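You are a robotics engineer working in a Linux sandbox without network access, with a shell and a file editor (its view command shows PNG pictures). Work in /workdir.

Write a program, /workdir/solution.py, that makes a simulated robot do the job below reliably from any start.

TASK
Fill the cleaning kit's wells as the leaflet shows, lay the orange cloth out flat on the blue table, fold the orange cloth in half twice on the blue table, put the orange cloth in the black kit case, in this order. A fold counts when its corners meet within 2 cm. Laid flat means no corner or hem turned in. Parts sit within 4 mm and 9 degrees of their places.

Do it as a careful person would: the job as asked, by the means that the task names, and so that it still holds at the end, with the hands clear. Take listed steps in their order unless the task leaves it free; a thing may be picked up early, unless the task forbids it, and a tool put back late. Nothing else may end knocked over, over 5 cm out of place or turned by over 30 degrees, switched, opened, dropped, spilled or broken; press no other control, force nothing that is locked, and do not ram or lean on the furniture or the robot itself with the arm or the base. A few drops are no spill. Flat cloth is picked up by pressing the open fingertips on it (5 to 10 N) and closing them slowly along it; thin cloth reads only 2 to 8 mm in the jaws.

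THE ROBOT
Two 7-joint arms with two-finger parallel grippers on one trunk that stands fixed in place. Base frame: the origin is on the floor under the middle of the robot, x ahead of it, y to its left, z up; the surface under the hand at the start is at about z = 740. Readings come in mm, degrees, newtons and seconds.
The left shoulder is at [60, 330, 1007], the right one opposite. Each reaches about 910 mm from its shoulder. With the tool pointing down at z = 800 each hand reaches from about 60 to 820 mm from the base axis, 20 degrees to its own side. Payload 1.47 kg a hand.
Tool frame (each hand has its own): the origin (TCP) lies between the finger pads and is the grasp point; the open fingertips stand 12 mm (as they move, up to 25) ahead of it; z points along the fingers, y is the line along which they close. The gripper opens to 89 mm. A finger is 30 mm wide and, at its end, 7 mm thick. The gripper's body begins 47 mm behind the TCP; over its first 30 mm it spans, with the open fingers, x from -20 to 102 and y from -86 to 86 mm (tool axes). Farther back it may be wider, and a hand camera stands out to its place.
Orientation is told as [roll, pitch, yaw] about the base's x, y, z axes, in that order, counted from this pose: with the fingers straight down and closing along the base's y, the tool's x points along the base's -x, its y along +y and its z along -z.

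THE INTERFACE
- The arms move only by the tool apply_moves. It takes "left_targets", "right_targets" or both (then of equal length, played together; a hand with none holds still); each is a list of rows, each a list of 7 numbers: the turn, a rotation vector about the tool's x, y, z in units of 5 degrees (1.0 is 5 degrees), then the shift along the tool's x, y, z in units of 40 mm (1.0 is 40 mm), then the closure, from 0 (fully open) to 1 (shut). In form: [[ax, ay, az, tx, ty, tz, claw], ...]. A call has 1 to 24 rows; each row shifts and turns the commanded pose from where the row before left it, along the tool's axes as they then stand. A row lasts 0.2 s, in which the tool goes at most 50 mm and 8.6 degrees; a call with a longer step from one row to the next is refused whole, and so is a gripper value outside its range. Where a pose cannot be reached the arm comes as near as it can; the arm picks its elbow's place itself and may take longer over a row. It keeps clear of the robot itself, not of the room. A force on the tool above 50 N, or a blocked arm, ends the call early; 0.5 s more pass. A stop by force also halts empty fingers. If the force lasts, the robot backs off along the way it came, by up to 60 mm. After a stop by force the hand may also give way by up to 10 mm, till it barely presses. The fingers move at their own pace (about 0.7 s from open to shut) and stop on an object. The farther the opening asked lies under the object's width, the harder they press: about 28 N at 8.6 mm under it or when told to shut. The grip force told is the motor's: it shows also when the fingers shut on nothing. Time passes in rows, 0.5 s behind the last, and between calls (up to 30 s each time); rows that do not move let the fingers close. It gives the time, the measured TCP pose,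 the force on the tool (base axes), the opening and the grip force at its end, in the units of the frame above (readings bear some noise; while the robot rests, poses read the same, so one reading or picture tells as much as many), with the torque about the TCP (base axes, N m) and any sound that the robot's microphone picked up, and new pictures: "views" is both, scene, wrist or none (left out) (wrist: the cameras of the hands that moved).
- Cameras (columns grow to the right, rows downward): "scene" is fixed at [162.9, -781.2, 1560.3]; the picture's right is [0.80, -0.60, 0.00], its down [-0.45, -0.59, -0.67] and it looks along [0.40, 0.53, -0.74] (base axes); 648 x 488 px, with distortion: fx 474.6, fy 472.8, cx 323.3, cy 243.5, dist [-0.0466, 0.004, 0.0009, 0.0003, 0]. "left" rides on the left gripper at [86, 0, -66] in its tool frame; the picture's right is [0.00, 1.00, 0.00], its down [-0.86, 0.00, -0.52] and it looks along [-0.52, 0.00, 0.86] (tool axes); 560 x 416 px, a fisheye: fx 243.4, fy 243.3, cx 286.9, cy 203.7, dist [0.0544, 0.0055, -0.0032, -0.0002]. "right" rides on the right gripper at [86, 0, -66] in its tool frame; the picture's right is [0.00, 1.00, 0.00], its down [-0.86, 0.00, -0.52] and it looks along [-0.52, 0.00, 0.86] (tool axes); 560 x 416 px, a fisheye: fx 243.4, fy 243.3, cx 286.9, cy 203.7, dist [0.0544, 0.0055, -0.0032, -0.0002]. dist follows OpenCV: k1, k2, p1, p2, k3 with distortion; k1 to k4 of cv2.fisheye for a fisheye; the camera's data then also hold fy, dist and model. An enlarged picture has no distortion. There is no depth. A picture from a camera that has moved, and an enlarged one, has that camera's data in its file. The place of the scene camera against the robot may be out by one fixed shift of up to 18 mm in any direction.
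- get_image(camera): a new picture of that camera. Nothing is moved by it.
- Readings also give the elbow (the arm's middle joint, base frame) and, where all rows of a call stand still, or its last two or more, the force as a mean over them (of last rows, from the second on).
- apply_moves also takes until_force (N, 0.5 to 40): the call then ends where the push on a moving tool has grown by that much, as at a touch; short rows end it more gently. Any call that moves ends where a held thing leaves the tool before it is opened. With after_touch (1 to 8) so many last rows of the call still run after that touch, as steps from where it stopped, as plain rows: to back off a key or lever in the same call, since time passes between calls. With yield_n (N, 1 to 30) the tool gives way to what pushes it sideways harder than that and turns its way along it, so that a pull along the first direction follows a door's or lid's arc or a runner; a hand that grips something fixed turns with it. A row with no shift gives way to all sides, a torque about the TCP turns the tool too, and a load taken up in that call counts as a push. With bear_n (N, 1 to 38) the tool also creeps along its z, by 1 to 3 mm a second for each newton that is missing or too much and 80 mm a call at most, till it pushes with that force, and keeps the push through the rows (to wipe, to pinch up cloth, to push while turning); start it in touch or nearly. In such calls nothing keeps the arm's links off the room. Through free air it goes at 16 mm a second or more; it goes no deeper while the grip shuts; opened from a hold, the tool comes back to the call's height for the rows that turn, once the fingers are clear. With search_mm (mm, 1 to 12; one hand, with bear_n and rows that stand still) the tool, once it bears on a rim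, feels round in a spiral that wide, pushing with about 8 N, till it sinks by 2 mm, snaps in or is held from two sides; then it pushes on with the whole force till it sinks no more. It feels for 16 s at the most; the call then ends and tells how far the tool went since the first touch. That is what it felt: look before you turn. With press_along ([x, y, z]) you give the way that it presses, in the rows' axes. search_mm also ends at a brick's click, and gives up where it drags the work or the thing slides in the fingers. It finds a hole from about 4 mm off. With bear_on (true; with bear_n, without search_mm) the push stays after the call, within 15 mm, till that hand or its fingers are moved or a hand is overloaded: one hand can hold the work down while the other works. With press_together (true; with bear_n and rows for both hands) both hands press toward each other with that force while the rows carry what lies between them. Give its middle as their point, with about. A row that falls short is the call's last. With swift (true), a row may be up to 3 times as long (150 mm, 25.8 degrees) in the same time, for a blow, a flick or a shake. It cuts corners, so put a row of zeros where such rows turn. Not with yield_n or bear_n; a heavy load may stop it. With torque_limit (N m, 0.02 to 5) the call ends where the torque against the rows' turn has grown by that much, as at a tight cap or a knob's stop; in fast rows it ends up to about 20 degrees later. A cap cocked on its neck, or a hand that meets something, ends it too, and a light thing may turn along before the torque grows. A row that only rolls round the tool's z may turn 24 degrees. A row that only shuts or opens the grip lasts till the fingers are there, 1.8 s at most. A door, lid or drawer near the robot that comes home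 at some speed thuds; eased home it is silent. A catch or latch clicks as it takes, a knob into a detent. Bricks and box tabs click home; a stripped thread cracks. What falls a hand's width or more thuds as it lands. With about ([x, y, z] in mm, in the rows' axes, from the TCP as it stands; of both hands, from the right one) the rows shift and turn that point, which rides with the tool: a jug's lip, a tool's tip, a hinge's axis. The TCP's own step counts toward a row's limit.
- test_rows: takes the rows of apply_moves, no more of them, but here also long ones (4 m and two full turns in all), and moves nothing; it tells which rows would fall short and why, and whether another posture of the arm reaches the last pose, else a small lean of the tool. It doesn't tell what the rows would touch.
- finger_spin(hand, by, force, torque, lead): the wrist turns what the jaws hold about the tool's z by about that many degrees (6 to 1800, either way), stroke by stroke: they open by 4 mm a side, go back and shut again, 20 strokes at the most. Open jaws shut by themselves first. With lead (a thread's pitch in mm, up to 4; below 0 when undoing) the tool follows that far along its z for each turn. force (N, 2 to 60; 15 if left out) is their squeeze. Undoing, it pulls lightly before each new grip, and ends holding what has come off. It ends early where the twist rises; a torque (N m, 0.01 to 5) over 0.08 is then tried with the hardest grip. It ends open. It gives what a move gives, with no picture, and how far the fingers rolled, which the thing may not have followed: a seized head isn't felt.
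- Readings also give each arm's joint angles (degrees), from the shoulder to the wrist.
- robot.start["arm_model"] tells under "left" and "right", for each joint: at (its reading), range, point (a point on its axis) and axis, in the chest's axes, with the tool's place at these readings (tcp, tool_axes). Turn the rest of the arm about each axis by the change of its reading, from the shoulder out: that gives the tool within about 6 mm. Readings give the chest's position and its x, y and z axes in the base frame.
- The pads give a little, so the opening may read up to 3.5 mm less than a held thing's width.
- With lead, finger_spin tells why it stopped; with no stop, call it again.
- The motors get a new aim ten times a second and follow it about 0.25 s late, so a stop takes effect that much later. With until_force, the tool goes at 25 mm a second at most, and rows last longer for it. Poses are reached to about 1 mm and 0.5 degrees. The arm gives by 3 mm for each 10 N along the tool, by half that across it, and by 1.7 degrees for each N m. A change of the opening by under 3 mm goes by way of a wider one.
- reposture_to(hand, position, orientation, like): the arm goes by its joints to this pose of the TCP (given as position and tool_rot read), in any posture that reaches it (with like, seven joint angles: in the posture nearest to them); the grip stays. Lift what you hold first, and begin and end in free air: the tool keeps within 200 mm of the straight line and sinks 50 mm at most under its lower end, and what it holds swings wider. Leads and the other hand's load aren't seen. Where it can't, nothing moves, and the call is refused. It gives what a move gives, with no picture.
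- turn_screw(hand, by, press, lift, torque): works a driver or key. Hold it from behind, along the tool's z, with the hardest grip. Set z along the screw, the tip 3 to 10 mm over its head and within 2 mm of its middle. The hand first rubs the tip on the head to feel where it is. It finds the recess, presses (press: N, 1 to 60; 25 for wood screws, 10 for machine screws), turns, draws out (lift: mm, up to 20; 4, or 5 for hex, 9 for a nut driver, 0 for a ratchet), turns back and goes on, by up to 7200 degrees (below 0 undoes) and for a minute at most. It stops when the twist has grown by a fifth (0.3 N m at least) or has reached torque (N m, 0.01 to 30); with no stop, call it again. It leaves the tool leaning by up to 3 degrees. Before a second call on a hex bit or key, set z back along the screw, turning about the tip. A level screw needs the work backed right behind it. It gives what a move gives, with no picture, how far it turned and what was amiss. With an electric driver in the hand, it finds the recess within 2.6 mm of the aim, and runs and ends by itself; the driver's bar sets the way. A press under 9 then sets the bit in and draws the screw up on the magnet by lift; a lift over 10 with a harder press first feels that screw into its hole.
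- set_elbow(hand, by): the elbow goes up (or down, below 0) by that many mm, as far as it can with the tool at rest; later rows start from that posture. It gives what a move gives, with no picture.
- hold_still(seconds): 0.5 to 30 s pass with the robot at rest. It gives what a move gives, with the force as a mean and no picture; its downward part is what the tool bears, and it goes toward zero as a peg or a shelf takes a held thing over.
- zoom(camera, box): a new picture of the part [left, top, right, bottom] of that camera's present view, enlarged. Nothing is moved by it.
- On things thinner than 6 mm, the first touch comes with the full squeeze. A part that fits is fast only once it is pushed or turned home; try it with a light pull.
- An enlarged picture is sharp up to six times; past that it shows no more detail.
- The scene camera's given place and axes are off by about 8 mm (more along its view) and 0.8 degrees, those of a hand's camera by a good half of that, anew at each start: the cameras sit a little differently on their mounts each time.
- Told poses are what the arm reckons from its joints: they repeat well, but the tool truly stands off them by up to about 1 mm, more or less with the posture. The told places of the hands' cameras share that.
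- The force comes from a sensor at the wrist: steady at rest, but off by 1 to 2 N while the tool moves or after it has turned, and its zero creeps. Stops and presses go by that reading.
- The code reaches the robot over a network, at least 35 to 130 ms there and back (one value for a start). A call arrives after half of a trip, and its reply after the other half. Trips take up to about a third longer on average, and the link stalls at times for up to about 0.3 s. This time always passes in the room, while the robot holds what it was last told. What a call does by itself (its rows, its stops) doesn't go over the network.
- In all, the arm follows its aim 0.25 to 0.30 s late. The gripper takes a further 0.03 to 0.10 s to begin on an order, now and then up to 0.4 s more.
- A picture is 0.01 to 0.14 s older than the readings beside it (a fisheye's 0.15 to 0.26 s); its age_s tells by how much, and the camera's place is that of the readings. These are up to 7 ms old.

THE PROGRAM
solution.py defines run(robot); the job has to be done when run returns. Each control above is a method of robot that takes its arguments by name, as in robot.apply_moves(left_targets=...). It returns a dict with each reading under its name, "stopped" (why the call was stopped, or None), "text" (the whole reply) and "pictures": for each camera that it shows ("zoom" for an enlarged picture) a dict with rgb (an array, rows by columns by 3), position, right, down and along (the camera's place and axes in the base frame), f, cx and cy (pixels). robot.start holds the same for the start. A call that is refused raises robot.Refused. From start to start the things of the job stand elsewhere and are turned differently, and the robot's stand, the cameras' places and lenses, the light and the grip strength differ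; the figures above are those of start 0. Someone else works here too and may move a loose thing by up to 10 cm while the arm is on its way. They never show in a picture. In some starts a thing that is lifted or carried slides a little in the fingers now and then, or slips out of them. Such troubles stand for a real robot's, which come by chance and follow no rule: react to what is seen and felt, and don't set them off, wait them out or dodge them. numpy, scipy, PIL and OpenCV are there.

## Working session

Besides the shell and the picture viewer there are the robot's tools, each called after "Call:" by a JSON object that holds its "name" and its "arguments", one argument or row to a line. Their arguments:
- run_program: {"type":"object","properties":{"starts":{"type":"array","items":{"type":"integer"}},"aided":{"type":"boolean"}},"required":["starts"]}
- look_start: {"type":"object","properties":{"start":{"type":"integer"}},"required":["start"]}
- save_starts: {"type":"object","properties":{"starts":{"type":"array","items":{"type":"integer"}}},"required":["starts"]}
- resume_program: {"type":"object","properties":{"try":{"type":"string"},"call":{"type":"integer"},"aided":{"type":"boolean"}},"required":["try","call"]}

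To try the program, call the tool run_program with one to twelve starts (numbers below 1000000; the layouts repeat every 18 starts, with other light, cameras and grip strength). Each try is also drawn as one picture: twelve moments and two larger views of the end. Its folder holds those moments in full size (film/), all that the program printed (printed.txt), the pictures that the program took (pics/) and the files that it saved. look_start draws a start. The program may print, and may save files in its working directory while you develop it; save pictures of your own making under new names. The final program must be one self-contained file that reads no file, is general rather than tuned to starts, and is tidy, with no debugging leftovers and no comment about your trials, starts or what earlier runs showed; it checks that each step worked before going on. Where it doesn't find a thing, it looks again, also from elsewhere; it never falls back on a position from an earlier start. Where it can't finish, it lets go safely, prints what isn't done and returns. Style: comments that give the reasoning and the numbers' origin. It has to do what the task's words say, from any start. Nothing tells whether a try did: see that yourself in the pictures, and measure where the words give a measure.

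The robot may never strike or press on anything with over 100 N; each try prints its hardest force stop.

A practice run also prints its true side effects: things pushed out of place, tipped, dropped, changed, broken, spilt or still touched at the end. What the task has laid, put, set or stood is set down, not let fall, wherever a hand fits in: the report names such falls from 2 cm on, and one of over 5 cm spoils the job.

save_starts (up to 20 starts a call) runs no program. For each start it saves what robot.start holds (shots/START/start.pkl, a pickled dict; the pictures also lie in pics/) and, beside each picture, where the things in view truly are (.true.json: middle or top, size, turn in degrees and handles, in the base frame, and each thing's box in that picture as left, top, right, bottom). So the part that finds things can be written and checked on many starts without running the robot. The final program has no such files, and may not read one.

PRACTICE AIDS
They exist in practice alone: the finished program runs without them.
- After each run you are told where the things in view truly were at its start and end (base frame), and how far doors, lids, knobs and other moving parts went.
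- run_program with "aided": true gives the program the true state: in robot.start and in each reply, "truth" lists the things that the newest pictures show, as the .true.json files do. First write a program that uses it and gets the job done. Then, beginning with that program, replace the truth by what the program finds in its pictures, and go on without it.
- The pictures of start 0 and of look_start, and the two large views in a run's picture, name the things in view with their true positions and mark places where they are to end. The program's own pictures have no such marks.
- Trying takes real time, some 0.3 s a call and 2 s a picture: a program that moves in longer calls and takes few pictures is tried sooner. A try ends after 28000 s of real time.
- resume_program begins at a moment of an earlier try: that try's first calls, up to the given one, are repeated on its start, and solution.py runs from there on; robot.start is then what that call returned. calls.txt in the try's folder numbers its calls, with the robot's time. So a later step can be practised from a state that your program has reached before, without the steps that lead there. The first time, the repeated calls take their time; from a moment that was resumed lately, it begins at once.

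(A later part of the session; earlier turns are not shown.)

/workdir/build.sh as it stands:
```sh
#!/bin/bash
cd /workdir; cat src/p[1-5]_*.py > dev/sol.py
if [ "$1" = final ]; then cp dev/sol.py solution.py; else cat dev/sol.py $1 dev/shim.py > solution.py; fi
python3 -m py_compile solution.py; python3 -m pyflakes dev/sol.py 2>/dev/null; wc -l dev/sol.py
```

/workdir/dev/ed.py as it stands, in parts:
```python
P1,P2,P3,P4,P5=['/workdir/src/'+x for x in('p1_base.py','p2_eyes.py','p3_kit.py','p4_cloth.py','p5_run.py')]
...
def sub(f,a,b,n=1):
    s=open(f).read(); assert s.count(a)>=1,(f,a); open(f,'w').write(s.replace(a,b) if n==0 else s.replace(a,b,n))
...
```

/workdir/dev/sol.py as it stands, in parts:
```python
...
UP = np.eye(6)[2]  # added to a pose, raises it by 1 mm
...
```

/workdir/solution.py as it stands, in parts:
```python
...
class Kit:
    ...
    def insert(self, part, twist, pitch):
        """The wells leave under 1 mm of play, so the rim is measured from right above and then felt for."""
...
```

View /workdir/runs/066_start251/film.png

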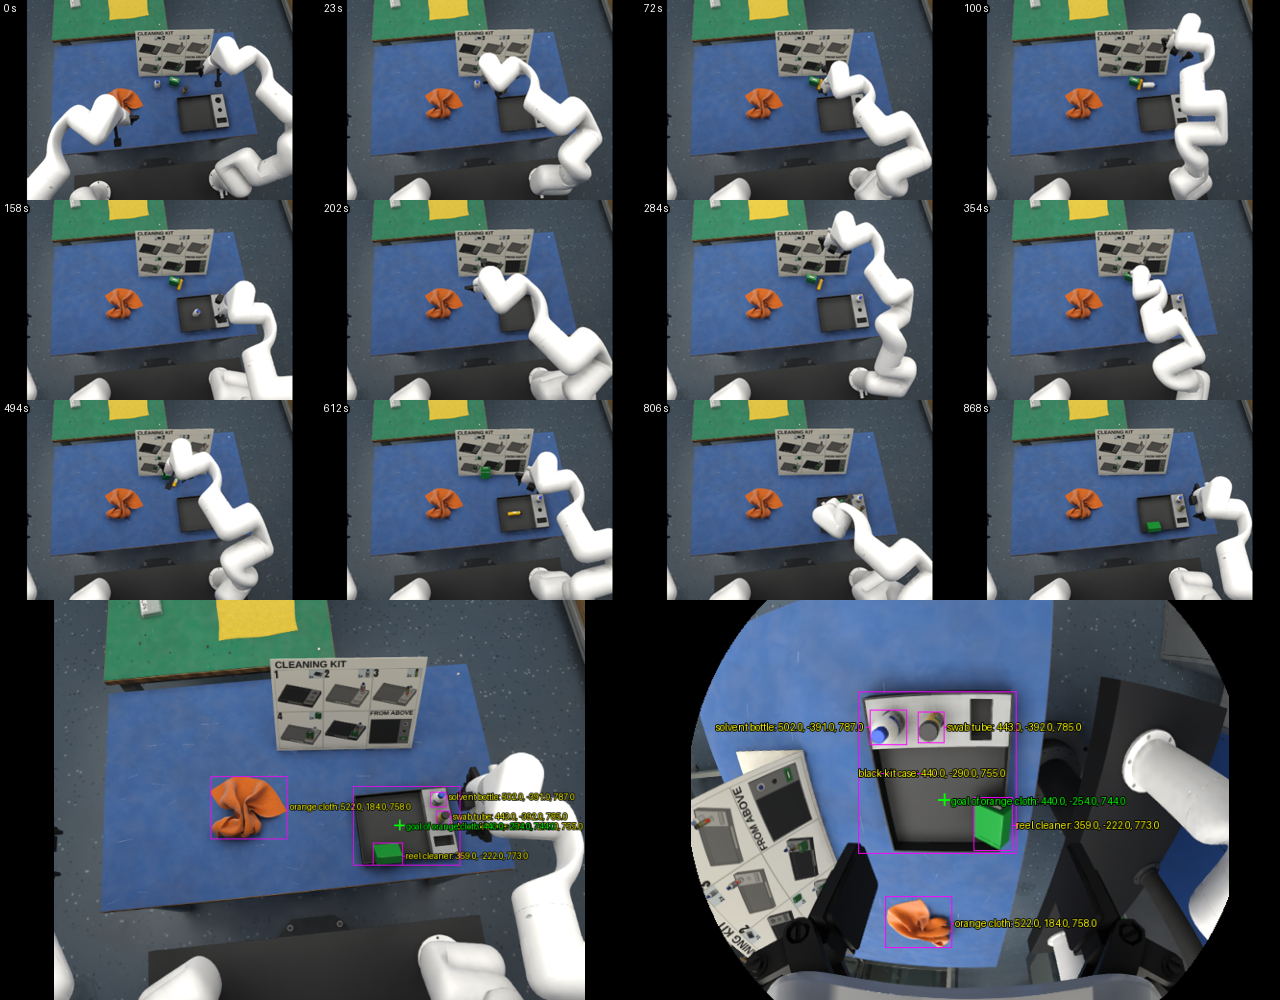

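```bash
cd /workdir && cat src/p4_cloth.py
```

```text
# ------------------------------------------------------------------------ seeing the cloth

SIDE = 297.0  # of the square cloth, measured lying flat
FAR, LEFT, NEAR, RIGHT = range(4)  # its sides

# A place to pinch: a point of the edge, the way into the cloth, how much it looks like a
# corner (0 to 1), and how far along the outline it lies.
Spot = namedtuple('Spot', 'xy inward quality along', defaults=[1.0, 0])


def bell(value, width):
    return np.exp(-0.5 * (value / width) ** 2)


class Hem(namedtuple('Hem', 'left right length score', defaults=[1.0])):
    """Its two ends are spots, named as they lie once the hem faces the robot."""

    def swing(self):
        """Its angle to the table's near edge."""
        return wrap(heading(self.left.xy - self.right.xy) - 90)


def aligned(pics, grid):
    """Shift each camera so that the bare table coincides: postures leave errors of up to 3 mm."""
    matches = [(i, j, table_matches(pics[i], pics[j], grid)) for i, j in combinations(range(len(pics)), 2)]

    def moved(shifts):
        return [remounted(pic, shift) for pic, shift in zip(pics, shifts.reshape(-1, 6))]

    def misfit(shifts):
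        now = moved(shifts)
        prior = shifts.reshape(-1, 6) / [3, 3, 3, 0.5, 0.5, 0.5]
        return np.concatenate([mismatch(now[i], now[j], pairs) for i, j, pairs in matches] + [prior.ravel()])

    return moved(robust_fit(misfit, np.zeros(6 * len(pics))))


def largest_patch(mask):
    contours, _ = cv2.findContours(mask.astype(np.uint8), cv2.RETR_EXTERNAL, cv2.CHAIN_APPROX_NONE)
    return max(contours, key=cv2.contourArea, default=None)


def evenly(loop):
    """A closed curve resampled to points 1 mm apart in plan."""
    loop = np.vstack([loop, loop[:1]])
    run_length = np.append(0, np.cumsum(norm(np.diff(loop[:, :2], axis=0))))
    return np.column_stack([np.interp(np.arange(run_length[-1]), run_length, column) for column in loop.T])


class Shape:
    """The cloth's outline, anticlockwise, with each point's height over the table."""

    def __init__(self, pics, grid):
        depths = []  # for each picture, how deep each place on the table lies in the cloth's silhouette
        for pic in pics:
            contour = largest_patch(grid.share(pic, 'orange') > 0.5)
            mask = cv2.drawContours(np.zeros(grid.xy.shape[:2], np.uint8), [contour], 0, 1, -1)
            inner, outer = (cv2.distanceTransform(m, cv2.DIST_L2, 5) for m in (mask, 1 - mask))
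            depths.append(cv2.GaussianBlur(inner - outer - mask + 0.5, (0, 0), 1))
        loop = evenly(gaussian_filter1d(grid.point(contour[:, 0, ::-1]), 1.2, axis=0, mode='wrap'))
        # A point's height is the one at which it lies on the other silhouettes' edges too.
        heights = np.arange(-3, 70, 0.5)
        pixels = project(pics[-1], at(loop, TABLE_Z))
        trials = np.array([on_plane(pics[-1], pixels, TABLE_Z + height) for height in heights])
        misses = sum(np.minimum(abs(grid.read(depth, on_plane(pic, project(pic, trials), TABLE_Z)[..., :2]) - 0.5), 8)
                     for pic, depth in zip(pics[:-1], depths))
        best = (gaussian_filter1d(misses, 3, axis=1, mode='wrap') + 0.02 * heights[:, None]).argmin(0)
        height = gaussian_filter1d(heights[best], 1.5, mode='wrap')
        points = evenly(on_plane(pics[-1], pixels, TABLE_Z + height[:, None]))
        self.xy, self.height = points[:, :2], points[:, 2] - TABLE_Z
        self.polygon = self.xy.astype(np.float32)
        moments = cv2.moments(self.polygon)
        self.area = moments['m00']
        self.middle = np.array([moments['m10'], moments['m01']]) / self.area

    def depth(self, xy):
        return cv2.pointPolygonTest(self.polygon, (float(xy[0]), float(xy[1])), True)

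    def edges(self, first, last):
        """For every point, the stretch from `first` to `last` mm further on: its start, its
        way, and how much it looks like a hem, which is straight and lies on the table."""
        steps = np.linspace(first, last, 13).astype(int)
        points = np.array([np.roll(self.xy, -step, 0) for step in steps])
        way = unit(points[-1] - points[0])
        stray = abs(cross(points - points[0], way)).max(0)
        height = np.median([np.roll(self.height, -step) for step in steps], 0)
        return points[0], way, bell(stray, 5) * (0.25 + 0.75 * bell(np.maximum(height - 3, 0), 6))

    def corners(self):
        """Likely corners, best first. A creased tip is blunt, so hems that stop short count too."""
        found = []
        for short, trust in ((4, 1.0), (14, 0.85), (26, 0.7)):
            (a, way_a, hem_a), (b, way_b, hem_b) = (self.edges(s * short, s * (short + 36)) for s in (1, -1))
            sine = np.maximum(cross(way_a, way_b), 0.3)
            angle = np.degrees(np.arctan2(cross(way_a, way_b), np.sum(way_a * way_b, 1))) % 360
            back_a, back_b = cross(a - b, way_b) / sine, cross(a - b, way_a) / sine
            quality = trust * hem_a * hem_b * bell(angle - 90, 15) * bell(back_a - back_b, 15)
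            found += map(Spot, a - way_a * back_a[:, None], unit(way_a + way_b), quality, range(len(a)))
        spots = []
        for spot in sorted((s for s in found if s.quality > 0.005), key=lambda s: -s.quality):
            if all(abs(wrap(spot.along - other.along, len(self.xy))) > 45 for other in spots):
                spots.append(spot)
        return spots

    def hems(self):
        """The stretches of the outline that look like a hem or a part of one."""
        corners, found = self.corners(), []
        for first, last in permutations(corners, 2):
            length = (last.along - first.along) % len(self.xy)
            points = np.roll(self.xy, -first.along, 0)[:length]
            low = np.mean(np.roll(self.height, -first.along)[:length] < 5)  # a folded edge stands higher
            # Blunt tips and pleats shorten the outline between them, but nothing lengthens it.
            fit = bell(min(length - SIDE + 15, 0), 60) * bell(max(length - SIDE, 0), 15)
            if norm(first.xy - last.xy) > 170 and abs(cross(points - first.xy, unit(last.xy - first.xy))).max() < 70:
                found.append(Hem(first, last, length, first.quality * last.quality * fit * min(0.3 + 1.5 * low, 1)))
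        for corner in corners:
            for sense in (1, -1):
                end = self.hem_end(corner, sense)
                if end:
                    length = norm(end.xy - corner.xy)
                    found.append(Hem(*(corner, end)[::sense], length, 0.6 * corner.quality ** 2 * length / SIDE))
        return found

    def hem_end(self, corner, sense):
        """Where the hem from this corner ends at a fold, if two hands have room on it till there."""
        points = np.take(self.xy, corner.along + sense * np.arange(int(SIDE)), 0, mode='wrap')
        ways = unit(points[14:] - points[:-14])
        bends = sense * cross(ways[:-14], ways[14:])
        sharp = np.flatnonzero(abs(bends[20:]) > 0.4) + 20
        if not len(sharp) or sharp[0] < 128 or bends[sharp[0]] < 0:
            return None
        end = sharp[0] + 14 + bends[sharp[0]:][:16].argmax()
        spot = Spot(points[end], turned(unit(points[end - 45] - points[end - 5]), -45 * sense))
        return spot if self.depth(spot.xy + 55 * spot.inward) > 15 else None

    def inner_spots(self):
        """Spots 52 inside the corners and, for when none can be had, inside the rest of the outline."""
        inward = left_of(unit(np.roll(self.xy, -15, 0) - np.roll(self.xy, 15, 0)))
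        rest = [Spot(self.xy[i], inward[i], norm(self.xy[i] - self.middle) / 5000) for i in range(0, len(inward), 25)]
        spots = [spot._replace(xy=spot.xy + 52 * spot.inward) for spot in self.corners() + rest]
        return [spot for spot in spots if self.depth(spot.xy) > 15] + [Spot(self.middle, inward[0], 0.001)]

    def quad(self):
        """Where the four best straight edges meet: far left, near left, near right, far right."""
        corners = cv2.boxPoints(cv2.minAreaRect(self.polygon)).astype(float)
        corners = np.array(sorted(corners, key=lambda c: heading(c - self.middle) % 360))
        for _ in range(2):
            lines = []
            for a, b in zip(corners, np.roll(corners, -1, 0)):
                probes = a + np.outer(np.linspace(0.14, 0.86, 30), b - a)
                nearest = self.polygon[norm(self.xy - probes[:, None]).argmin(1)]
                way, point = cv2.fitLine(nearest, cv2.DIST_HUBER, 0, 0.01, 0.01).reshape(2, 2)
                lines.append([*left_of(way), left_of(way) @ point])
            pairs = np.stack([np.roll(lines, 1, 0), lines], 1)
            corners = np.array([np.linalg.lstsq(pair[:, :2], pair[:, 2], rcond=None)[0] for pair in pairs], float)
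        return corners

    def sides(self):
        """The lengths of the far, left, near and right sides."""
        corners = self.quad()
        return norm(corners - np.roll(corners, 1, 0))

    def lacks(self):
        """How far the cloth stops short of each corner of its quad."""
        return -np.array([self.depth(corner) for corner in self.quad()])

    def is_flat(self):
        """The cloth is too stiff to turn in less than a hem of 20 mm or a tip of 13."""
        return self.area > 0.96 * SIDE ** 2 and self.sides().min() > SIDE - 12 and self.lacks().max() < 11


def near_edge(pics, grid, guess):
    """The x at which the blue begins, or the guess if the pictures don't show it."""
    found = []
    for pic in pics:
        blue, seen = grid.share(pic, 'table'), grid.seen(pic) & (grid.share(pic, 'orange') < 0.5)
        rows = np.flatnonzero(abs(grid.xy[:, 0, 0] - guess) < 20)
        if len(rows) > 35:
            clear = seen[rows].all(0) & (blue[rows[:3]].max(0) < 0.1) & (blue[rows[-3:]].min(0) > 0.9)
            found += list(grid.xy[rows[-1], 0, 0] + 0.5 - blue[rows].sum(0)[clear])
    return float(np.median(found)) if len(found) > 60 else guess


def cloth_in(pic, grid):
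    """The middle of the cloth as the picture shows it and whether all of it is in view, or None."""
    contour = largest_patch(grid.share(pic, 'orange') > 0.5)
    if contour is None or cv2.contourArea(contour) * grid.cell ** 2 < 2000:
        return None
    rows, cols = contour[:, 0, ::-1].T
    in_view = cv2.erode(grid.seen(pic).astype(np.uint8), disc(3), borderValue=0)
    points = grid.xy[rows, cols]
    return (points.min(0) + points.max(0)) / 2, bool(in_view[rows, cols].all())


# ---------------------------------------------------------------------- handling the cloth

class Cloth:
    """Lays the cloth flat, folds it and stows it."""
    GAP = 55.0  # jaws before a pinch: room for a ridge with flanks of 20 or more
    OVERHANG = 20.0  # so much stands out level over the table's edge; any more of it droops

    def __init__(self, arms, eyes, table, case, seen):
        self.arms, self.eyes, self.table, self.case = arms, eyes, table, case
        self.clearance = table.clearance(case)
        # The work is done at the table's near edge, in a lane where the right hand has 100
        # beside the case and the left wrist stays 300 from its own shoulder.
        beside = case.point(outline(0, CASE_HALF)[0])[:, 1].max() + 100 + SIDE / 2
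        lane = self.clearance[:, abs(table.grid.xy[0, :, 1] - beside) < SIDE]
        seen_edge = np.median(table.grid.xy[(lane > 40).argmax(0), 0, 0]) - 40
        self.edge = self.feel_edge(seen_edge, max(beside, 260) - SIDE / 2 + 20)
        self.place = np.array([self.edge + 40 + SIDE / 2, max(beside, 375 - self.edge / 2)])
        self.where = self.place if seen is None else seen
        self.open_way = np.zeros(2)  # from the folded cloth's middle to where its corners lie
        self.missed = []  # where the fingers have closed on nothing since the cloth was last lifted

    def feel_edge(self, x, y):
        """Touch the table's edge, seen at about x, with the side of a finger, which is 30 wide."""
        arms, hand = self.arms, 'right'
        for away in (30, 60):
            start = by_tips(hand, (x - away, y), -18, 180, (0, 45))
            self.lean_right(start)
            arms.travel({hand: start + [0, 0, 45, 0, 0, 0]}, gaps={hand: 6})
            found = (not arms.feel({hand: start}, step=10, until_force=6)
                     and arms.feel({hand: arms.shifted(hand, (140, 0))}, step=1.25, until_force=3))
            edge = arms.tips(hand)[0] + 15
            arms.move({hand: [arms.shifted(hand, (-12, 0)), arms.shifted(hand, (-12, 0), 80)]}, step=15)
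            if found:
                return edge
        raise Setback("the table's edge is not where it was seen")

    def lean_right(self, q):
        """Bring the right hand near a pose at the edge. Rows alone may flip its wrist and drop the elbow."""
        elbow_up = [45, -15, 5, 150, 90, 25, -35]  # the joint angles of that pose by the arm model
        with suppress(Setback):
            self.arms.reposture('right', q + [40, -130, TABLE_Z + 210 - q[2], 0, 0, 0], elbow_up)

    def look(self, hand='left', half=270.0, height=450.0):
        """Find the cloth's outline, beginning where it was last."""
        self.arms.park(OTHER[hand])
        elsewhere = [self.place + (0, y) for y in (0, 280, -250)]
        for _ in range(6):
            pics = self.eyes.views(hand, self.where, half, height)
            grid = Grid(self.where, half + 60)
            found = [cloth_in(pic, grid) for pic in pics]
            if all(f and f[1] for f in found):
                pics = aligned(pics, grid)
                error = near_edge(pics, grid, self.edge) - self.edge  # up to 6, and a fold would double it
                shape = Shape([dict(pic, position=pic['position'] - (error, 0, 0)) for pic in pics], grid)
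                self.where = shape.middle
                return shape
            if any(found):
                self.where = np.mean([f[0] for f in found if f], 0)
            elif elsewhere:
                self.where = elsewhere.pop(0)
            half, height = 330.0, 450.0
        raise Setback('the orange cloth is not to be seen')

    # ---- pinching and letting go

    def pluck(self, hand, xy, yaw):
        """Draw up a ridge between both fingers, which takes the top layer alone."""
        force = self.press({hand: by_tips(hand, xy, 12, yaw, gap=self.GAP)}, self.GAP, 7)
        self.arms.grip({hand: 0}, rows=12, bear_n=force)
        self.arms.grip({hand: 0})
        self.check_hold([hand])

    def holds(self, hand):
        return self.arms.opening[hand] < 1 and self.arms.gap(hand) > 0.7  # one layer reads 1.5 or more

    def check_hold(self, hands):
        if not all(map(self.holds, hands)):
            raise Setback('the cloth is not in the fingers')

    def carry(self, paths, **options):
        self.arms.move(paths, **options)
        self.check_hold(paths)

    def drop(self):
        """After a setback, lower what is still held onto the table, let go and back out."""
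        arms = self.arms
        hands = list(filter(self.holds, HANDS))
        for hand in HANDS:
< truncated lines 285-430 >
...t of a hem will do, for the hem at right angles to it then comes to lie whole.
        The cloth is turned over, so a tip that was tucked under can be stroked out afterward.
        """
        ends = dict(zip(HANDS, self.pull(hem, self.place[1] + SIDE / 2)))
        self.get_ready(ends)
        if not self.take(ends, 1 if shape.area > 0.9 * SIDE ** 2 else 3):
            raise Setback('the hem is not in the fingers')
        starts = {hand: self.arms.tips(hand)[:2] for hand in HANDS}
        # Ahead, up, roll, lean inward and lean back; the last keeps the right wrist from straightening and flipping.
        stops = ((60, 70, 45, 56, 10), (150, 120, 90, 58, 22), (150, 330, 90, 55, 25), (-8, 330, 90, 55, 25),
                 (-8, 255, 90, 55, 25), (35, 190, 90, 55, 25), (190, 90, 120, 56, 10), (290, 40, 160, 50, 0),
                 (350, 14, 175, 45, 0))
        off_lane = np.mean(list(starts.values()), 0)[1] - self.place[1]
        self.carry({hand: [by_tips(hand, starts[hand] + (x, -2 * side - off_lane * (number > 1)), z,
                                   180 + side * roll, (-back, -side * lean))
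                           for number, (x, z, roll, lean, back) in enumerate(stops)]
                    for hand, side in SIDEWAYS.items()}, step=22)
        self.where = self.place
        self.withdraw(HANDS)

    # ---- working at the table's edge

    def slide(self, paths, gap):
        """Bear on the cloth under the paths' first poses and follow them; the cloth goes along."""
        arms = self.arms
        force = self.press({hand: path[0] for hand, path in paths.items()}, gap, 5)
        arms.feel({hand: path[1:] + arms.pose(hand) - path[0] for hand, path in paths.items()},
                  step=12, turn=4, bear_n=force)
        arms.move({hand: arms.shifted(hand, z=60) for hand in paths}, step=20)

    def push(self, xy, goal, angle):
        """Slide and turn the cloth with the open fingers of one hand."""
        self.arms.park('right')
        q = by_tips('left', xy, 12, mid_yaw('left', xy) - angle / 2, gap=MAX_GAP)
        self.slide({'left': np.array([q, q + [*(goal - xy), 0, angle, 0, 0]])}, MAX_GAP)
        self.where = goal

    def pulling(self, hem, y):
        """Paths that draw a hem's ends over the table's edge with the left one at y, and where they end.

        Each hand bears on the diagonal of its corner and turns that corner square to the edge.
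        """
        middle, width, angle = (hem.left.xy + hem.right.xy) / 2, norm(hem.left.xy - hem.right.xy), hem.swing()
        straight = max(width, min(hem.length, SIDE) - 6)
        goal, paths = np.array([self.edge - self.OVERHANG, y - straight / 2]), {}
        # On a short hem the hands lean apart, since their bodies are wider than the room between the fingers.
        inset, lean = np.interp(width, [120, 220], [48, 62]), np.interp(width, [120, 220], [28, 12])
        for hand, spot in zip(HANDS, hem):
            side, path = SIDEWAYS[hand], []
            twist = wrap(heading(spot.inward) + 45 * side - angle)
            for rest in (1, 2 / 3, 1 / 3, 0):
                outward = side * direction(90 + rest * angle)
                corner = goal + rest * (middle - goal) + outward * (straight + rest * (width - straight)) / 2
                turn = rest * (angle + twist)
                xy = corner + inset * direction(turn - 45 * side)
                back = np.interp(norm(xy - SHOULDER[hand][:2]), [190, 270], [16, 0])  # or the elbow is bent to its stop
                path.append(by_tips(hand, xy, 12, 180 + turn, -lean * outward - (back, 0)))
            paths[hand] = np.array(path)
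        return paths, goal + np.outer([1, -1], [0, straight / 2])

    def can_pull(self, hem):
        """Beyond 55 degrees one arm is in the other's way."""
        paths, _ = self.pulling(hem, self.place[1])
        return abs(hem.swing()) < 55 and all(stretch(hand, path[0]) < 615 and self.has_room(path[0, :2])
                                             for hand, path in paths.items())

    def pull(self, hem, y):
        """Slide the cloth by the ends of a hem, as a single layer buckles ahead of a finger."""
        paths, corners = self.pulling(hem, y)
        self.slide(paths, 6)
        self.where = corners.mean(0) + (SIDE / 2, 0)
        return corners

    def take_at_edge(self, shape, side, hands=HANDS):
        """Slide the cloth till that side juts out over the near edge, and take its ends.

        The jaws bend the hems up, which draws the far corners along by up to 20. Gives the
        corners as they lay before that, and the far ones' shift in x.
        """
        corners, layers = np.roll(shape.quad(), NEAR - side, 0), round(SIDE ** 2 / shape.area)
        lengths = norm(corners[[1, 2]] - corners[[0, 3]])
        # Four layers droop less, and the shortest of them has to come between the jaws too.
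        goal = np.array([self.edge - self.OVERHANG - 6 * (layers > 2), self.place[1] + SIDE / 2 * ('left' in hands)])
        self.open_way = unit((-1, -1))
        for slack in (4, 5, 6, 7, 8, 8):  # a slide is good to about 3, and the jaws can do with 8
            near_left = np.array([goal[0], corners[1, 1]]) if abs(corners[1, 1] - goal[1]) < 30 else goal
            if max(norm(corners[1] - near_left), abs(corners[2, 0] - goal[0])) > slack:
                angle = wrap(heading(corners[1] - corners[2]) - 90)
                if layers == 1:
                    hem = Hem(Spot(corners[1], direction(angle - 45)), Spot(corners[2], direction(angle + 45)), 0)
                    self.pull(hem, near_left[1])
                else:
                    self.push(corners.mean(0), near_left + turned(corners.mean(0) - corners[1], -angle), -angle)
            else:
                ends, grid = {hand: corners[1 + HANDS.index(hand)] for hand in hands}, Grid(corners[::3].mean(0), 180)
                self.get_ready(ends)
                before = self.far_edge(grid)
                if self.take(ends, layers):
                    shifts = np.ma.masked_outside(self.far_edge(grid) - before, -30, 30)
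                    if shifts.count() < 80:  # an arm hides it
                        return corners, np.zeros(2)
                    line = siegelslopes(shifts.compressed(), grid.xy[0, ~shifts.mask, 1])
                    return corners, np.polyval(list(line), corners[::3, 1])
            now = self.look(half=220, height=380)
            if now.area < 0.9 * shape.area:
                break
            # What droops is foreshortened, so the near corners are measured off from the far ones.
            corners = now.quad()
            ways = corners[[1, 2]] - corners[[0, 3]]
            corners[1:3] = corners[[0, 3]] + unit(ways) * np.maximum(lengths, norm(ways))[:, None]
        raise Setback("the cloth could not be taken at the table's edge")

    def far_edge(self, grid):
        """For each of the grid's columns, the row at which the scene camera sees orange give way to blue.

        That camera's place is off by up to 40, so only a change between two such looks tells anything.
        """
        rgb = grid.draw(self.eyes.zoom('scene', at(grid.xy[::40, ::40].reshape(-1, 2), TABLE_Z))).astype(int)
        warmth = rgb[..., 0] - rgb[..., 2]
        border = np.minimum(warmth[:-8], -warmth[8:]) > 20
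        return np.ma.array(np.indices(border.shape)[0], mask=~border).max(0)

    def lower_finger(self, hand, corner, gap, depth, away, z):
        """The pose with the lower fingertip so far in from the corner, off the table's edge and up.

        The hand comes from the side and leans by 45, at which its body still clears the
        table. At 17 from the edge the finger's flank passes it by 2.
        """
        way, rise = np.array([0, -SIDEWAYS[hand]]), gap / 2 * np.sqrt(0.5)
        return by_tips(hand, (self.edge - 17 - away, corner[1]) + way * (depth + rise), z + rise, 180, 45 * way, gap)

    def get_ready(self, corners):
        """Hold the hands open over their corners.

        The wider the jaws, the higher the upper finger passes over the cloth; but on a
        short side two of them would meet.
        """
        if 'left' not in corners:
            self.arms.park('left')
        gap = 56.0 if 0 < np.ptp([corner[1] for corner in corners.values()]) < 210 else MAX_GAP
        poses = {hand: self.lower_finger(hand, corner, gap, -19, 8, 45) for hand, corner in corners.items()}
        self.lean_right(poses['right'])
        self.arms.travel(poses, gaps=dict.fromkeys(corners, gap))

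    def take(self, corners, layers):
        """Close the jaws on both faces of the overhang, reaching 26 in from each hand's corner.

        Tells whether the cloth lies flat between the jaws; if not, they let go again.
        """
        arms, wide = self.arms, self.arms.opening['right']
        ways = {hand: np.array([0, -SIDEWAYS[hand]]) for hand in corners}
        free = {hand: arms.force(hand) for hand in corners}

        def go(stops, step):
            arms.move({hand: [self.lower_finger(hand, corners[hand], *stop) for stop in stops] for hand in corners},
                      step=step, gaps=dict.fromkeys(corners, stops[-1][0]))

        closing = [(gap, 26 + layers // 4 * 3, 0, 2 - 11 * gap / wide) for gap in np.linspace(wide, 0, 4)]
        # Once the finger touches, it only moves up and outward, or it would roll the corner under.
        go([(wide, -19, 8, -34), (wide, 32, 0, -34), (wide, 27, 5, -16), closing[0]], 10)
        go(closing[1:], 1.8)
        arms.grip(dict.fromkeys(corners, 0))
        for _ in range(3):  # closing pulls the cloth taut between two hands, whose arms give 0.7 mm a newton
            pull = min((arms.force(hand) - free[hand])[:2] @ way for hand, way in ways.items())
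            if pull > 1.5 and len(ways) == 2:
                arms.move({hand: arms.shifted(hand, 0.6 * pull * way) for hand, way in ways.items()})
        flat = all(0.7 < arms.gap(hand) < 2.5 + 1.5 * layers for hand in corners)
        if not flat:
            go(closing[-2::-1], 3)
            go([(wide, 6, 4, 0), (wide, -19, 8, 5), (wide, -19, 8, 55)], 10)
        return flat

    def withdraw(self, hands, by=30.0):
        """Raise the upper finger alone, then draw the lower one out from under the cloth.

        A folded edge springs open to some 15 mm and would stay caught in narrower jaws.
        """
        arms, gap = self.arms, 40.0
        backs = {hand: -unit(arms.pose(hand)[4:]) for hand in hands}
        rise = (gap - 6) / 2 * np.sqrt(0.5)
        arms.feel({hand: arms.shifted(hand, -rise * back, rise) for hand, back in backs.items()},
                  step=2.5, gaps=dict.fromkeys(hands, gap))
        arms.move({hand: [arms.shifted(hand, by * back, 10), arms.shifted(hand, (by + 10) * back, 80)]
                   for hand, back in backs.items()}, step=10)

    def fold(self, shape, side, slack):
        """Turn one side over onto the opposite one, and give the new shape."""
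        lengths = np.roll(shape.sides(), NEAR - side)[[LEFT, RIGHT]].clip(SIDE - 1, SIDE + 10)
        corners, drawn = self.take_at_edge(shape, side)
        far, paths = corners[::3], {}
        # Empirical figures for this cloth: once let go, a side slides on, and a doubled one more so.
        # A draw on one side swings the far hem about a point 180 nearer. Only 0.7 of a draw counts,
        # as a corner that draws less along has slipped in the jaws instead.
        slides_on = (1, 0) if side == NEAR else (3, 3)
        width = norm(far[0] - far[1])
        aside = np.mean(far - corners[1:3], 0)[1] + 180 * (drawn[1] - drawn[0]) / width - slides_on[1]
        for hand, near_x, far_x in zip(HANDS, far[:, 0] - lengths, far[:, 0] + 0.7 * drawn.mean()):
            start, sign = self.arms.tips(hand)[:2], SIDEWAYS[hand]
            end = np.array([far_x - (start[0] - near_x) - slides_on[0], start[1] + aside - sign])
            paths[hand] = []
            for share in np.linspace(0, 1, 13)[1:]:
                cosine, sine = direction(180 * share)
                xy = start + (end - start) * (1 - cosine) / 2 - (0, 2 * sign * sine)
                # The arc comes in flat: a fold that has rolled past the middle stays there and leaves a pleat.
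                z = 2 + 14 * share + 95 * sine ** (1 if share < 0.5 else 1.5)
                back = np.interp(share, [0, 0.25, 0.5, 0.75], [0, 14, 10, 0])  # as in lay_by_hem
                lean = (-back, -sign * (45 + 14 * sine))
                paths[hand].append(by_tips(hand, xy, z, 180 + 175 * sign * share, lean))
        self.carry(paths, step=18)
        self.where, self.open_way = np.average(corners, 0, [2, 1, 1, 2]), unit((1, -1))
        self.withdraw(HANDS)
        folded = self.look(half=210, height=330)
        # The upper half hides the lower corners, so their distance is told from the outline: what
        # it lands aside adds to the width, and half of what it lands short adds to the depth.
        # The limits leave some 5 of the 20 allowed for the layers' height and for stowing.
        excess = folded.sides() - [width, SIDE / 2] * 2
        beyond = np.max(folded.quad()[::3, 0] - far[:, 0] - drawn)
        standing = np.percentile(folded.height[norm(folded.xy - folded.quad()[3]).argsort()[:60]], 90)
        if max(excess.max() - 8, -excess.min() - 12, beyond - 9, folded.lacks().max() - 12, standing - 16) > slack:
            raise Setback('the corners do not meet')
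        return folded

    def stow(self, shape):
        """Hang the packet from its four open corners, which keeps them together, and trail it into the tray."""
        hand = 'right'
        self.take_at_edge(shape, RIGHT, [hand])
        xy = self.arms.tips(hand)[:2]
        lift = ((25, 60, 30, 8), (75, 140, 75, 22), (110, 240, 90, 40))  # along the diagonal, up, roll and swing
        self.carry({hand: [by_tips(hand, xy + shift, z, 180 - roll + swing, 45 * direction(90 + swing))
                           for shift, z, roll, swing in lift]}, step=15)
        tray, skew = self.case.point(TRAY_MIDDLE), wrap(self.case.yaw, 90)
        # It hangs 200 long, so at 195 its closed corner touches down in the tray's far right corner.
        stops = [by_tips(hand, tray + turned(xy, skew), z, yaw + skew, 45 * direction(450 - yaw + skew))
                 for xy, z, yaw in (((80, -66), 240, 225), ((80, -66), 195, 225), ((18, -22), 135, 215),
                                    ((-40, 16), 70, 195), ((-73, 37), 18, 182))]
        self.carry({hand: [by_tips(hand, tray + (40, 150), 250, 160, (-42, 15)), stops[0]]}, step=25)
        self.carry({hand: stops[1:]}, step=10)
        self.where, self.open_way = tray, unit((-1, 1))
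        self.withdraw([hand], 26)
        packet = self.look(hand, half=150, height=330)
        outside = abs(turned(packet.xy - tray, -self.case.yaw)).max() > TRAY_HALF + 4
        if outside or abs(packet.sides() - SIDE / 2 + 5).max() > 22 or packet.lacks()[1] > 10:
            raise Setback('the cloth does not lie folded in the tray')
```

```bash
cd /workdir && cat dev/ed.py; cat dev/S2; sed -n '59p;337p' src/p3_kit.py; grep -n "slip\|left the tool" runs/066_start249/log.txt | cut -c1-260
```

```text
P1,P2,P3,P4,P5=['/workdir/src/'+x for x in('p1_base.py','p2_eyes.py','p3_kit.py','p4_cloth.py','p5_run.py')]
import re
def sub(f,a,b,n=1):
    s=open(f).read(); assert s.count(a)>=1,(f,a); open(f,'w').write(s.replace(a,b) if n==0 else s.replace(a,b,n))
def fn(f,name,new):
    "replace the def of that name"
    s=open(f).read(); m=re.search(r'^( *)def '+name+r'\(',s,re.M); assert m,name
    ind=len(m.group(1)); e=re.compile(r'\n\n+(?= {0,%d}\S)|\n*\Z'%ind).search(s,m.end())
    open(f,'w').write(s[:m.start()]+new.strip('\n')+s[e.start():] if new else s[:m.start()]+s[e.end():])
#!/bin/bash
# shorter batch summary
/workdir/dev/S $1 | sed -E 's/ [0-3](-[0-3])?\([-0-9,]*\)//g; s/ s[0-9]+,[0-9,]+//g; s/ z[0-9,]+//g; s/: 0\./ ./g; s/draw_back/back/g; s/slide/turn/g; s/ \|//g; s/folding the cloth: //g; s/the cloth does not lie folded in the tray/BADTRAY/g; s/the corners do not meet/BADFOLD/g; s/ hand\): /)/g; s/: MAX / /g; s/<retake> <the hem is not in the fingers>/<nohem>/g'
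        """The height of the case or else the table at these points, wells aside. The rim is about level with the insert."""
        # In the hand's own plan: the knuckles stand 30 outside the pads, the camera 102 to one side, or 130 if it leans.
45:64 116.2 fill>pick>order  r[406, -320, 919][0, 0, -179] g0.0 F[0, 0, 0] J[63, -38, -56, 144, -34, 64, 29, 1256] ['stopped in row 4 (right hand): the held thing left the tool']  |solven ([407, -309, 811], -103.0, 0)
46:PRINT solvent bottle: stopped in row 4 (right hand): the held thing left the tool; the commanded pose is now the measured one
216:277 547.8 insert>insert>order  r[436, -195, 921][0, 0, -152] g0.0 F[1, -1, 0][0.1, 0.12, 0.0] J[15, -10, 4, 136, 1, 54, -10, 1305] ['stopped in row 1 (right hand): the held thing left the tool']  |reel c ([407, -192, 780], 175.0, 0)
217:PRINT reel cleaner: stopped in row 1 (right hand): the held thing left the tool; the commanded pose is now the measured one
232:297 584.8 insert>insert>order  r[386, -354, 919][0, 0, -120] g0.0 F[0, -2, -2][0.15, 0.0, -0.02] J[11, -26, -14, 149, -7, 56, -58, 1293] ['heard: thud', 'stopped in row 10 (right hand): the held thing left the tool']  |reel c ([399, -273, 780], -152.0, 0)
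233:PRINT reel cleaner: stopped in row 10 (right hand): the held thing left the tool; the commanded pose is now the measured one
```

```bash
cd /workdir && sed -n '280,432p' src/p4_cloth.py
```

```text
    def drop(self):
        """After a setback, lower what is still held onto the table, let go and back out."""
        arms = self.arms
        hands = list(filter(self.holds, HANDS))
        for hand in HANDS:
            if hand not in hands:
                self.back_out(hand)
        if hands:
            held = np.mean([arms.tcp(hand) for hand in hands], 0)
            self.where = held[:2]
            if held[2] > TABLE_Z + 100 and (held[0] < self.edge + 60 or self.case.distance(held[:2]) < 120):
                self.where = self.place  # it hangs up to 420 long, beside the table or over the case
                arms.feel({hand: arms.shifted(hand, self.place - held[:2], TABLE_Z + 420 - held[2]) for hand in hands})
            arms.feel({hand: arms.shifted(hand, z=min(TABLE_Z + 65 - arms.tcp(hand)[2], 0)) for hand in hands},
                      step=25, until_force=8)
            arms.grip(dict.fromkeys(hands, self.GAP))
            for hand in hands:
                self.back_out(hand)

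    def back_out(self, hand):
        """Open the hand, draw it back along its fingers and park it."""
        arms = self.arms
        arms.grip({hand: max(arms.opening[hand], self.GAP)})
        if arms.tcp(hand)[2] < TABLE_Z + 100:
            arms.feel({hand: arms.pose(hand) - [*70 * arms.axes(hand)[:, 2], 0, 0, 0]}, step=15)
        arms.park(hand)

    # ---- laying flat

    def lay_flat(self, folded):
        """Look, make the move that suits what is seen, and so on till the cloth lies flat.

        A heap is hung from one spot till a hem shows, then from hems till it is open. Four
        hems go once round the cloth; if they haven't opened it, it is hung from one spot again.
        """
        done = ['hem'] * 4 if folded else ['']  # a doubled hem looks like a single one
        for _ in range(60):
            shape = self.look()
            lacks, share = shape.lacks(), shape.area / SIDE ** 2
            hem = max(shape.hems(), key=lambda h: h.score * bell(h.swing(), 280), default=None)
            stuck = done.count('hem') > (3 if share > 0.55 else 1) or done[-2:] == ['turn'] * 2
            try:
                if self.case.distance(shape.middle) < 60:
                    done.append('fetch')
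                    self.fetch(shape)
                elif shape.xy[:, 0].min() < self.edge + 5 and done[-1] != 'back':
                    done.append('back')
                    self.draw_back(shape)
                elif share > 0.9 and done[-1] != 'smooth' and 8 < lacks.max() < 35:
                    done.append('smooth')
                    self.smooth(shape)
                elif shape.is_flat():
                    return shape
                elif not hem or hem.score < 0.12 or share < 0.3 or stuck:
                    done = ['one'] * (1 + done.count('one') * ('hem' not in done))
                    self.lay_by_one(shape, (len(done) - 1) % 5)
                elif self.can_pull(hem):
                    done.append('hem')
                    self.lay_by_hem(hem, shape)
                else:
                    done.append('turn')
                    self.push(shape.middle, self.place + (60, -20), -hem.swing())
            except Setback as setback:
                print(f'laying the cloth flat: {setback}')
                self.drop()
        raise Setback('the cloth does not lie flat')

    def spots(self, shape):
        """Places to pluck. A folded cloth only falls open if it is hung from where its corners lie."""
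        spots, way, self.open_way = shape.inner_spots(), self.open_way, np.zeros(2)
        return [spot for spot in spots if unit(spot.xy - shape.middle) @ way > 0.8] or spots

    def fetch(self, shape):
        """Bring the cloth back from the case."""
        def from_walls(xy):
            in_tray = TRAY_HALF - abs(turned(xy - self.case.point(TRAY_MIDDLE), -self.case.yaw)).max()
            return max(in_tray, self.case.distance(xy))

        self.arms.park('left')
        self.pluck('right', max((spot.xy for spot in self.spots(shape)), key=from_walls), 180)
        self.carry({'right': self.arms.shifted('right', z=390)}, step=25)
        self.drop()

    def draw_back(self, shape):
        """Draw the cloth from the table's edge by its far part."""
        xy = shape.middle + (0.55 * (shape.xy[:, 0].max() - shape.middle[0]), 0)
        self.push(xy, xy + (self.edge + 55 - shape.xy[:, 0].min(), 0), 0)
        self.where = self.where + shape.middle - xy

    def smooth(self, shape):
        """Stroke out the tips that stand up or lie turned over.

        The inner finger pins the cloth; a lean of 4 lets the outer one skim it as the jaws open.
        """
        arms, hand = self.arms, 'left'
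        for corner, lack in zip(shape.quad(), shape.lacks()):
            if 8 < lack < 35:
                outward, gap = unit(corner - shape.middle), max(2 * lack + 15, 52)
                yaw = closing_along(hand, corner, outward)
                start, end = (by_tips(hand, corner - outward * (gap - g / 2), 12 + g * 0.035, yaw, 4 * outward, g)
                              for g in (6, gap))
                force = self.press({hand: start}, 6, 6)
                arms.feel({hand: arms.pose(hand) + end - start}, step=2, gaps={hand: gap}, bear_n=force)
                arms.grip({hand: gap})
                arms.move({hand: arms.shifted(hand, z=50)}, step=20)

    def press(self, poses, gap, force):
        """Bear on the cloth from poses that are 12 over it. Gives the force to keep asking for."""
        arms = self.arms
        arms.travel({hand: q + [0, 0, 28, 0, 0, 0] for hand, q in poses.items()}, gaps=dict.fromkeys(poses, gap))
        arms.move(poses, step=10)
        return arms.bear(poses, force)

    def lay_by_one(self, shape, in_vain):
        """Hang the cloth from near one corner and draw it over the table's edge.

        As a rule that lays the opposite corner open, with half of each of its hems. A cloth
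        that stays rolled up does so from either end, so each try in vain favours its flanks.
        """
        arms, hand = self.arms, 'left'
        across = np.linalg.eigh(np.cov(shape.xy.T))[1][:, 0]

        def merit(spot):
            lean = by_tips(hand, spot.xy, 0, 180)[4:]  # a lean lifts one finger off the cloth
            flank = (unit(spot.xy - shape.middle) @ across) ** 4 + 0.3 ** in_vain
            misses = sum(norm(spot.xy - xy) < 30 for xy in self.missed)
            return spot.quality * bell(norm(lean), 6) * flank * 0.1 ** misses * self.has_room(spot.xy)

        spot = max(self.spots(shape), key=merit)
        if not merit(spot):
            raise Setback('no part of the cloth can be pinched')
        self.missed.append(spot.xy)
        self.pluck(hand, spot.xy, closing_along(hand, spot.xy, spot.inward))
        self.missed.clear()
        # From 52 inside a corner it hangs 370 long. Its end is let down beside the table and drawn up over the edge.
        path = [by_tips(hand, (self.edge + x, self.place[1] + 10), z, ABREAST[hand], (lean, 0))
                for x, z, lean in ((170, 410, 0), (-12, 410, -15), (-12, 280, -15), (250, 110, 0), (400, 30, 0))]
        self.carry({hand: [arms.shifted(hand, z=150), path[0]]}, step=35)
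        self.carry({hand: path[1:]}, step=25)
        arms.grip({hand: self.GAP}, rows=3)
        arms.move({hand: arms.shifted(hand, (-10, 0), 70)}, step=20)
        self.where = self.place + (50, 0)

    def has_room(self, xy):
        """Half a finger's width and a margin from the table's edge, half the knuckles' from the case."""
        return self.table.grid.read(self.clearance, [xy])[0] > 25 and self.case.distance(xy) > 50

    def lay_by_hem(self, hem, shape):
        """Hang the cloth from a hem and draw it over the table's edge, which wipes out pleats.

        A part of a hem will do, for the hem at right angles to it then comes to lie whole.
        The cloth is turned over, so a tip that was tucked under can be stroked out afterward.
        """
```

```bash
cd /workdir/dev && cat > _e.py <<'EOF'
from ed import *
sub(P3,'"""The height of the case or else the table at these points, wells aside. The rim is about level with the insert."""',
       '"""The height of the case or else the table there, wells aside. The rim is about level with the insert."""')
sub(P3,"# In the hand's own plan: the knuckles stand 30 outside the pads, the camera 102 to one side, or 130 if it leans.",
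       "# Seen from above, the knuckles stand 30 outside the pads, the camera 102 to one side, or 130 if it leans.")
sub(P4,"start + [0, 0, 45, 0, 0, 0]","start + 45 * UP")
sub(P4,"q + [0, 0, 28, 0, 0, 0]","q + 28 * UP")
EOF
python3 _e.py; cd ..; ./build.sh final; awk 'length>120{print FILENAME": "FNR": "length}' solution.py; cp -r src src_067; cp solution.py final_067.py; grep -n "open(\|truth\|_log\|_snap" solution.py
```

```text
1719 dev/sol.py
```

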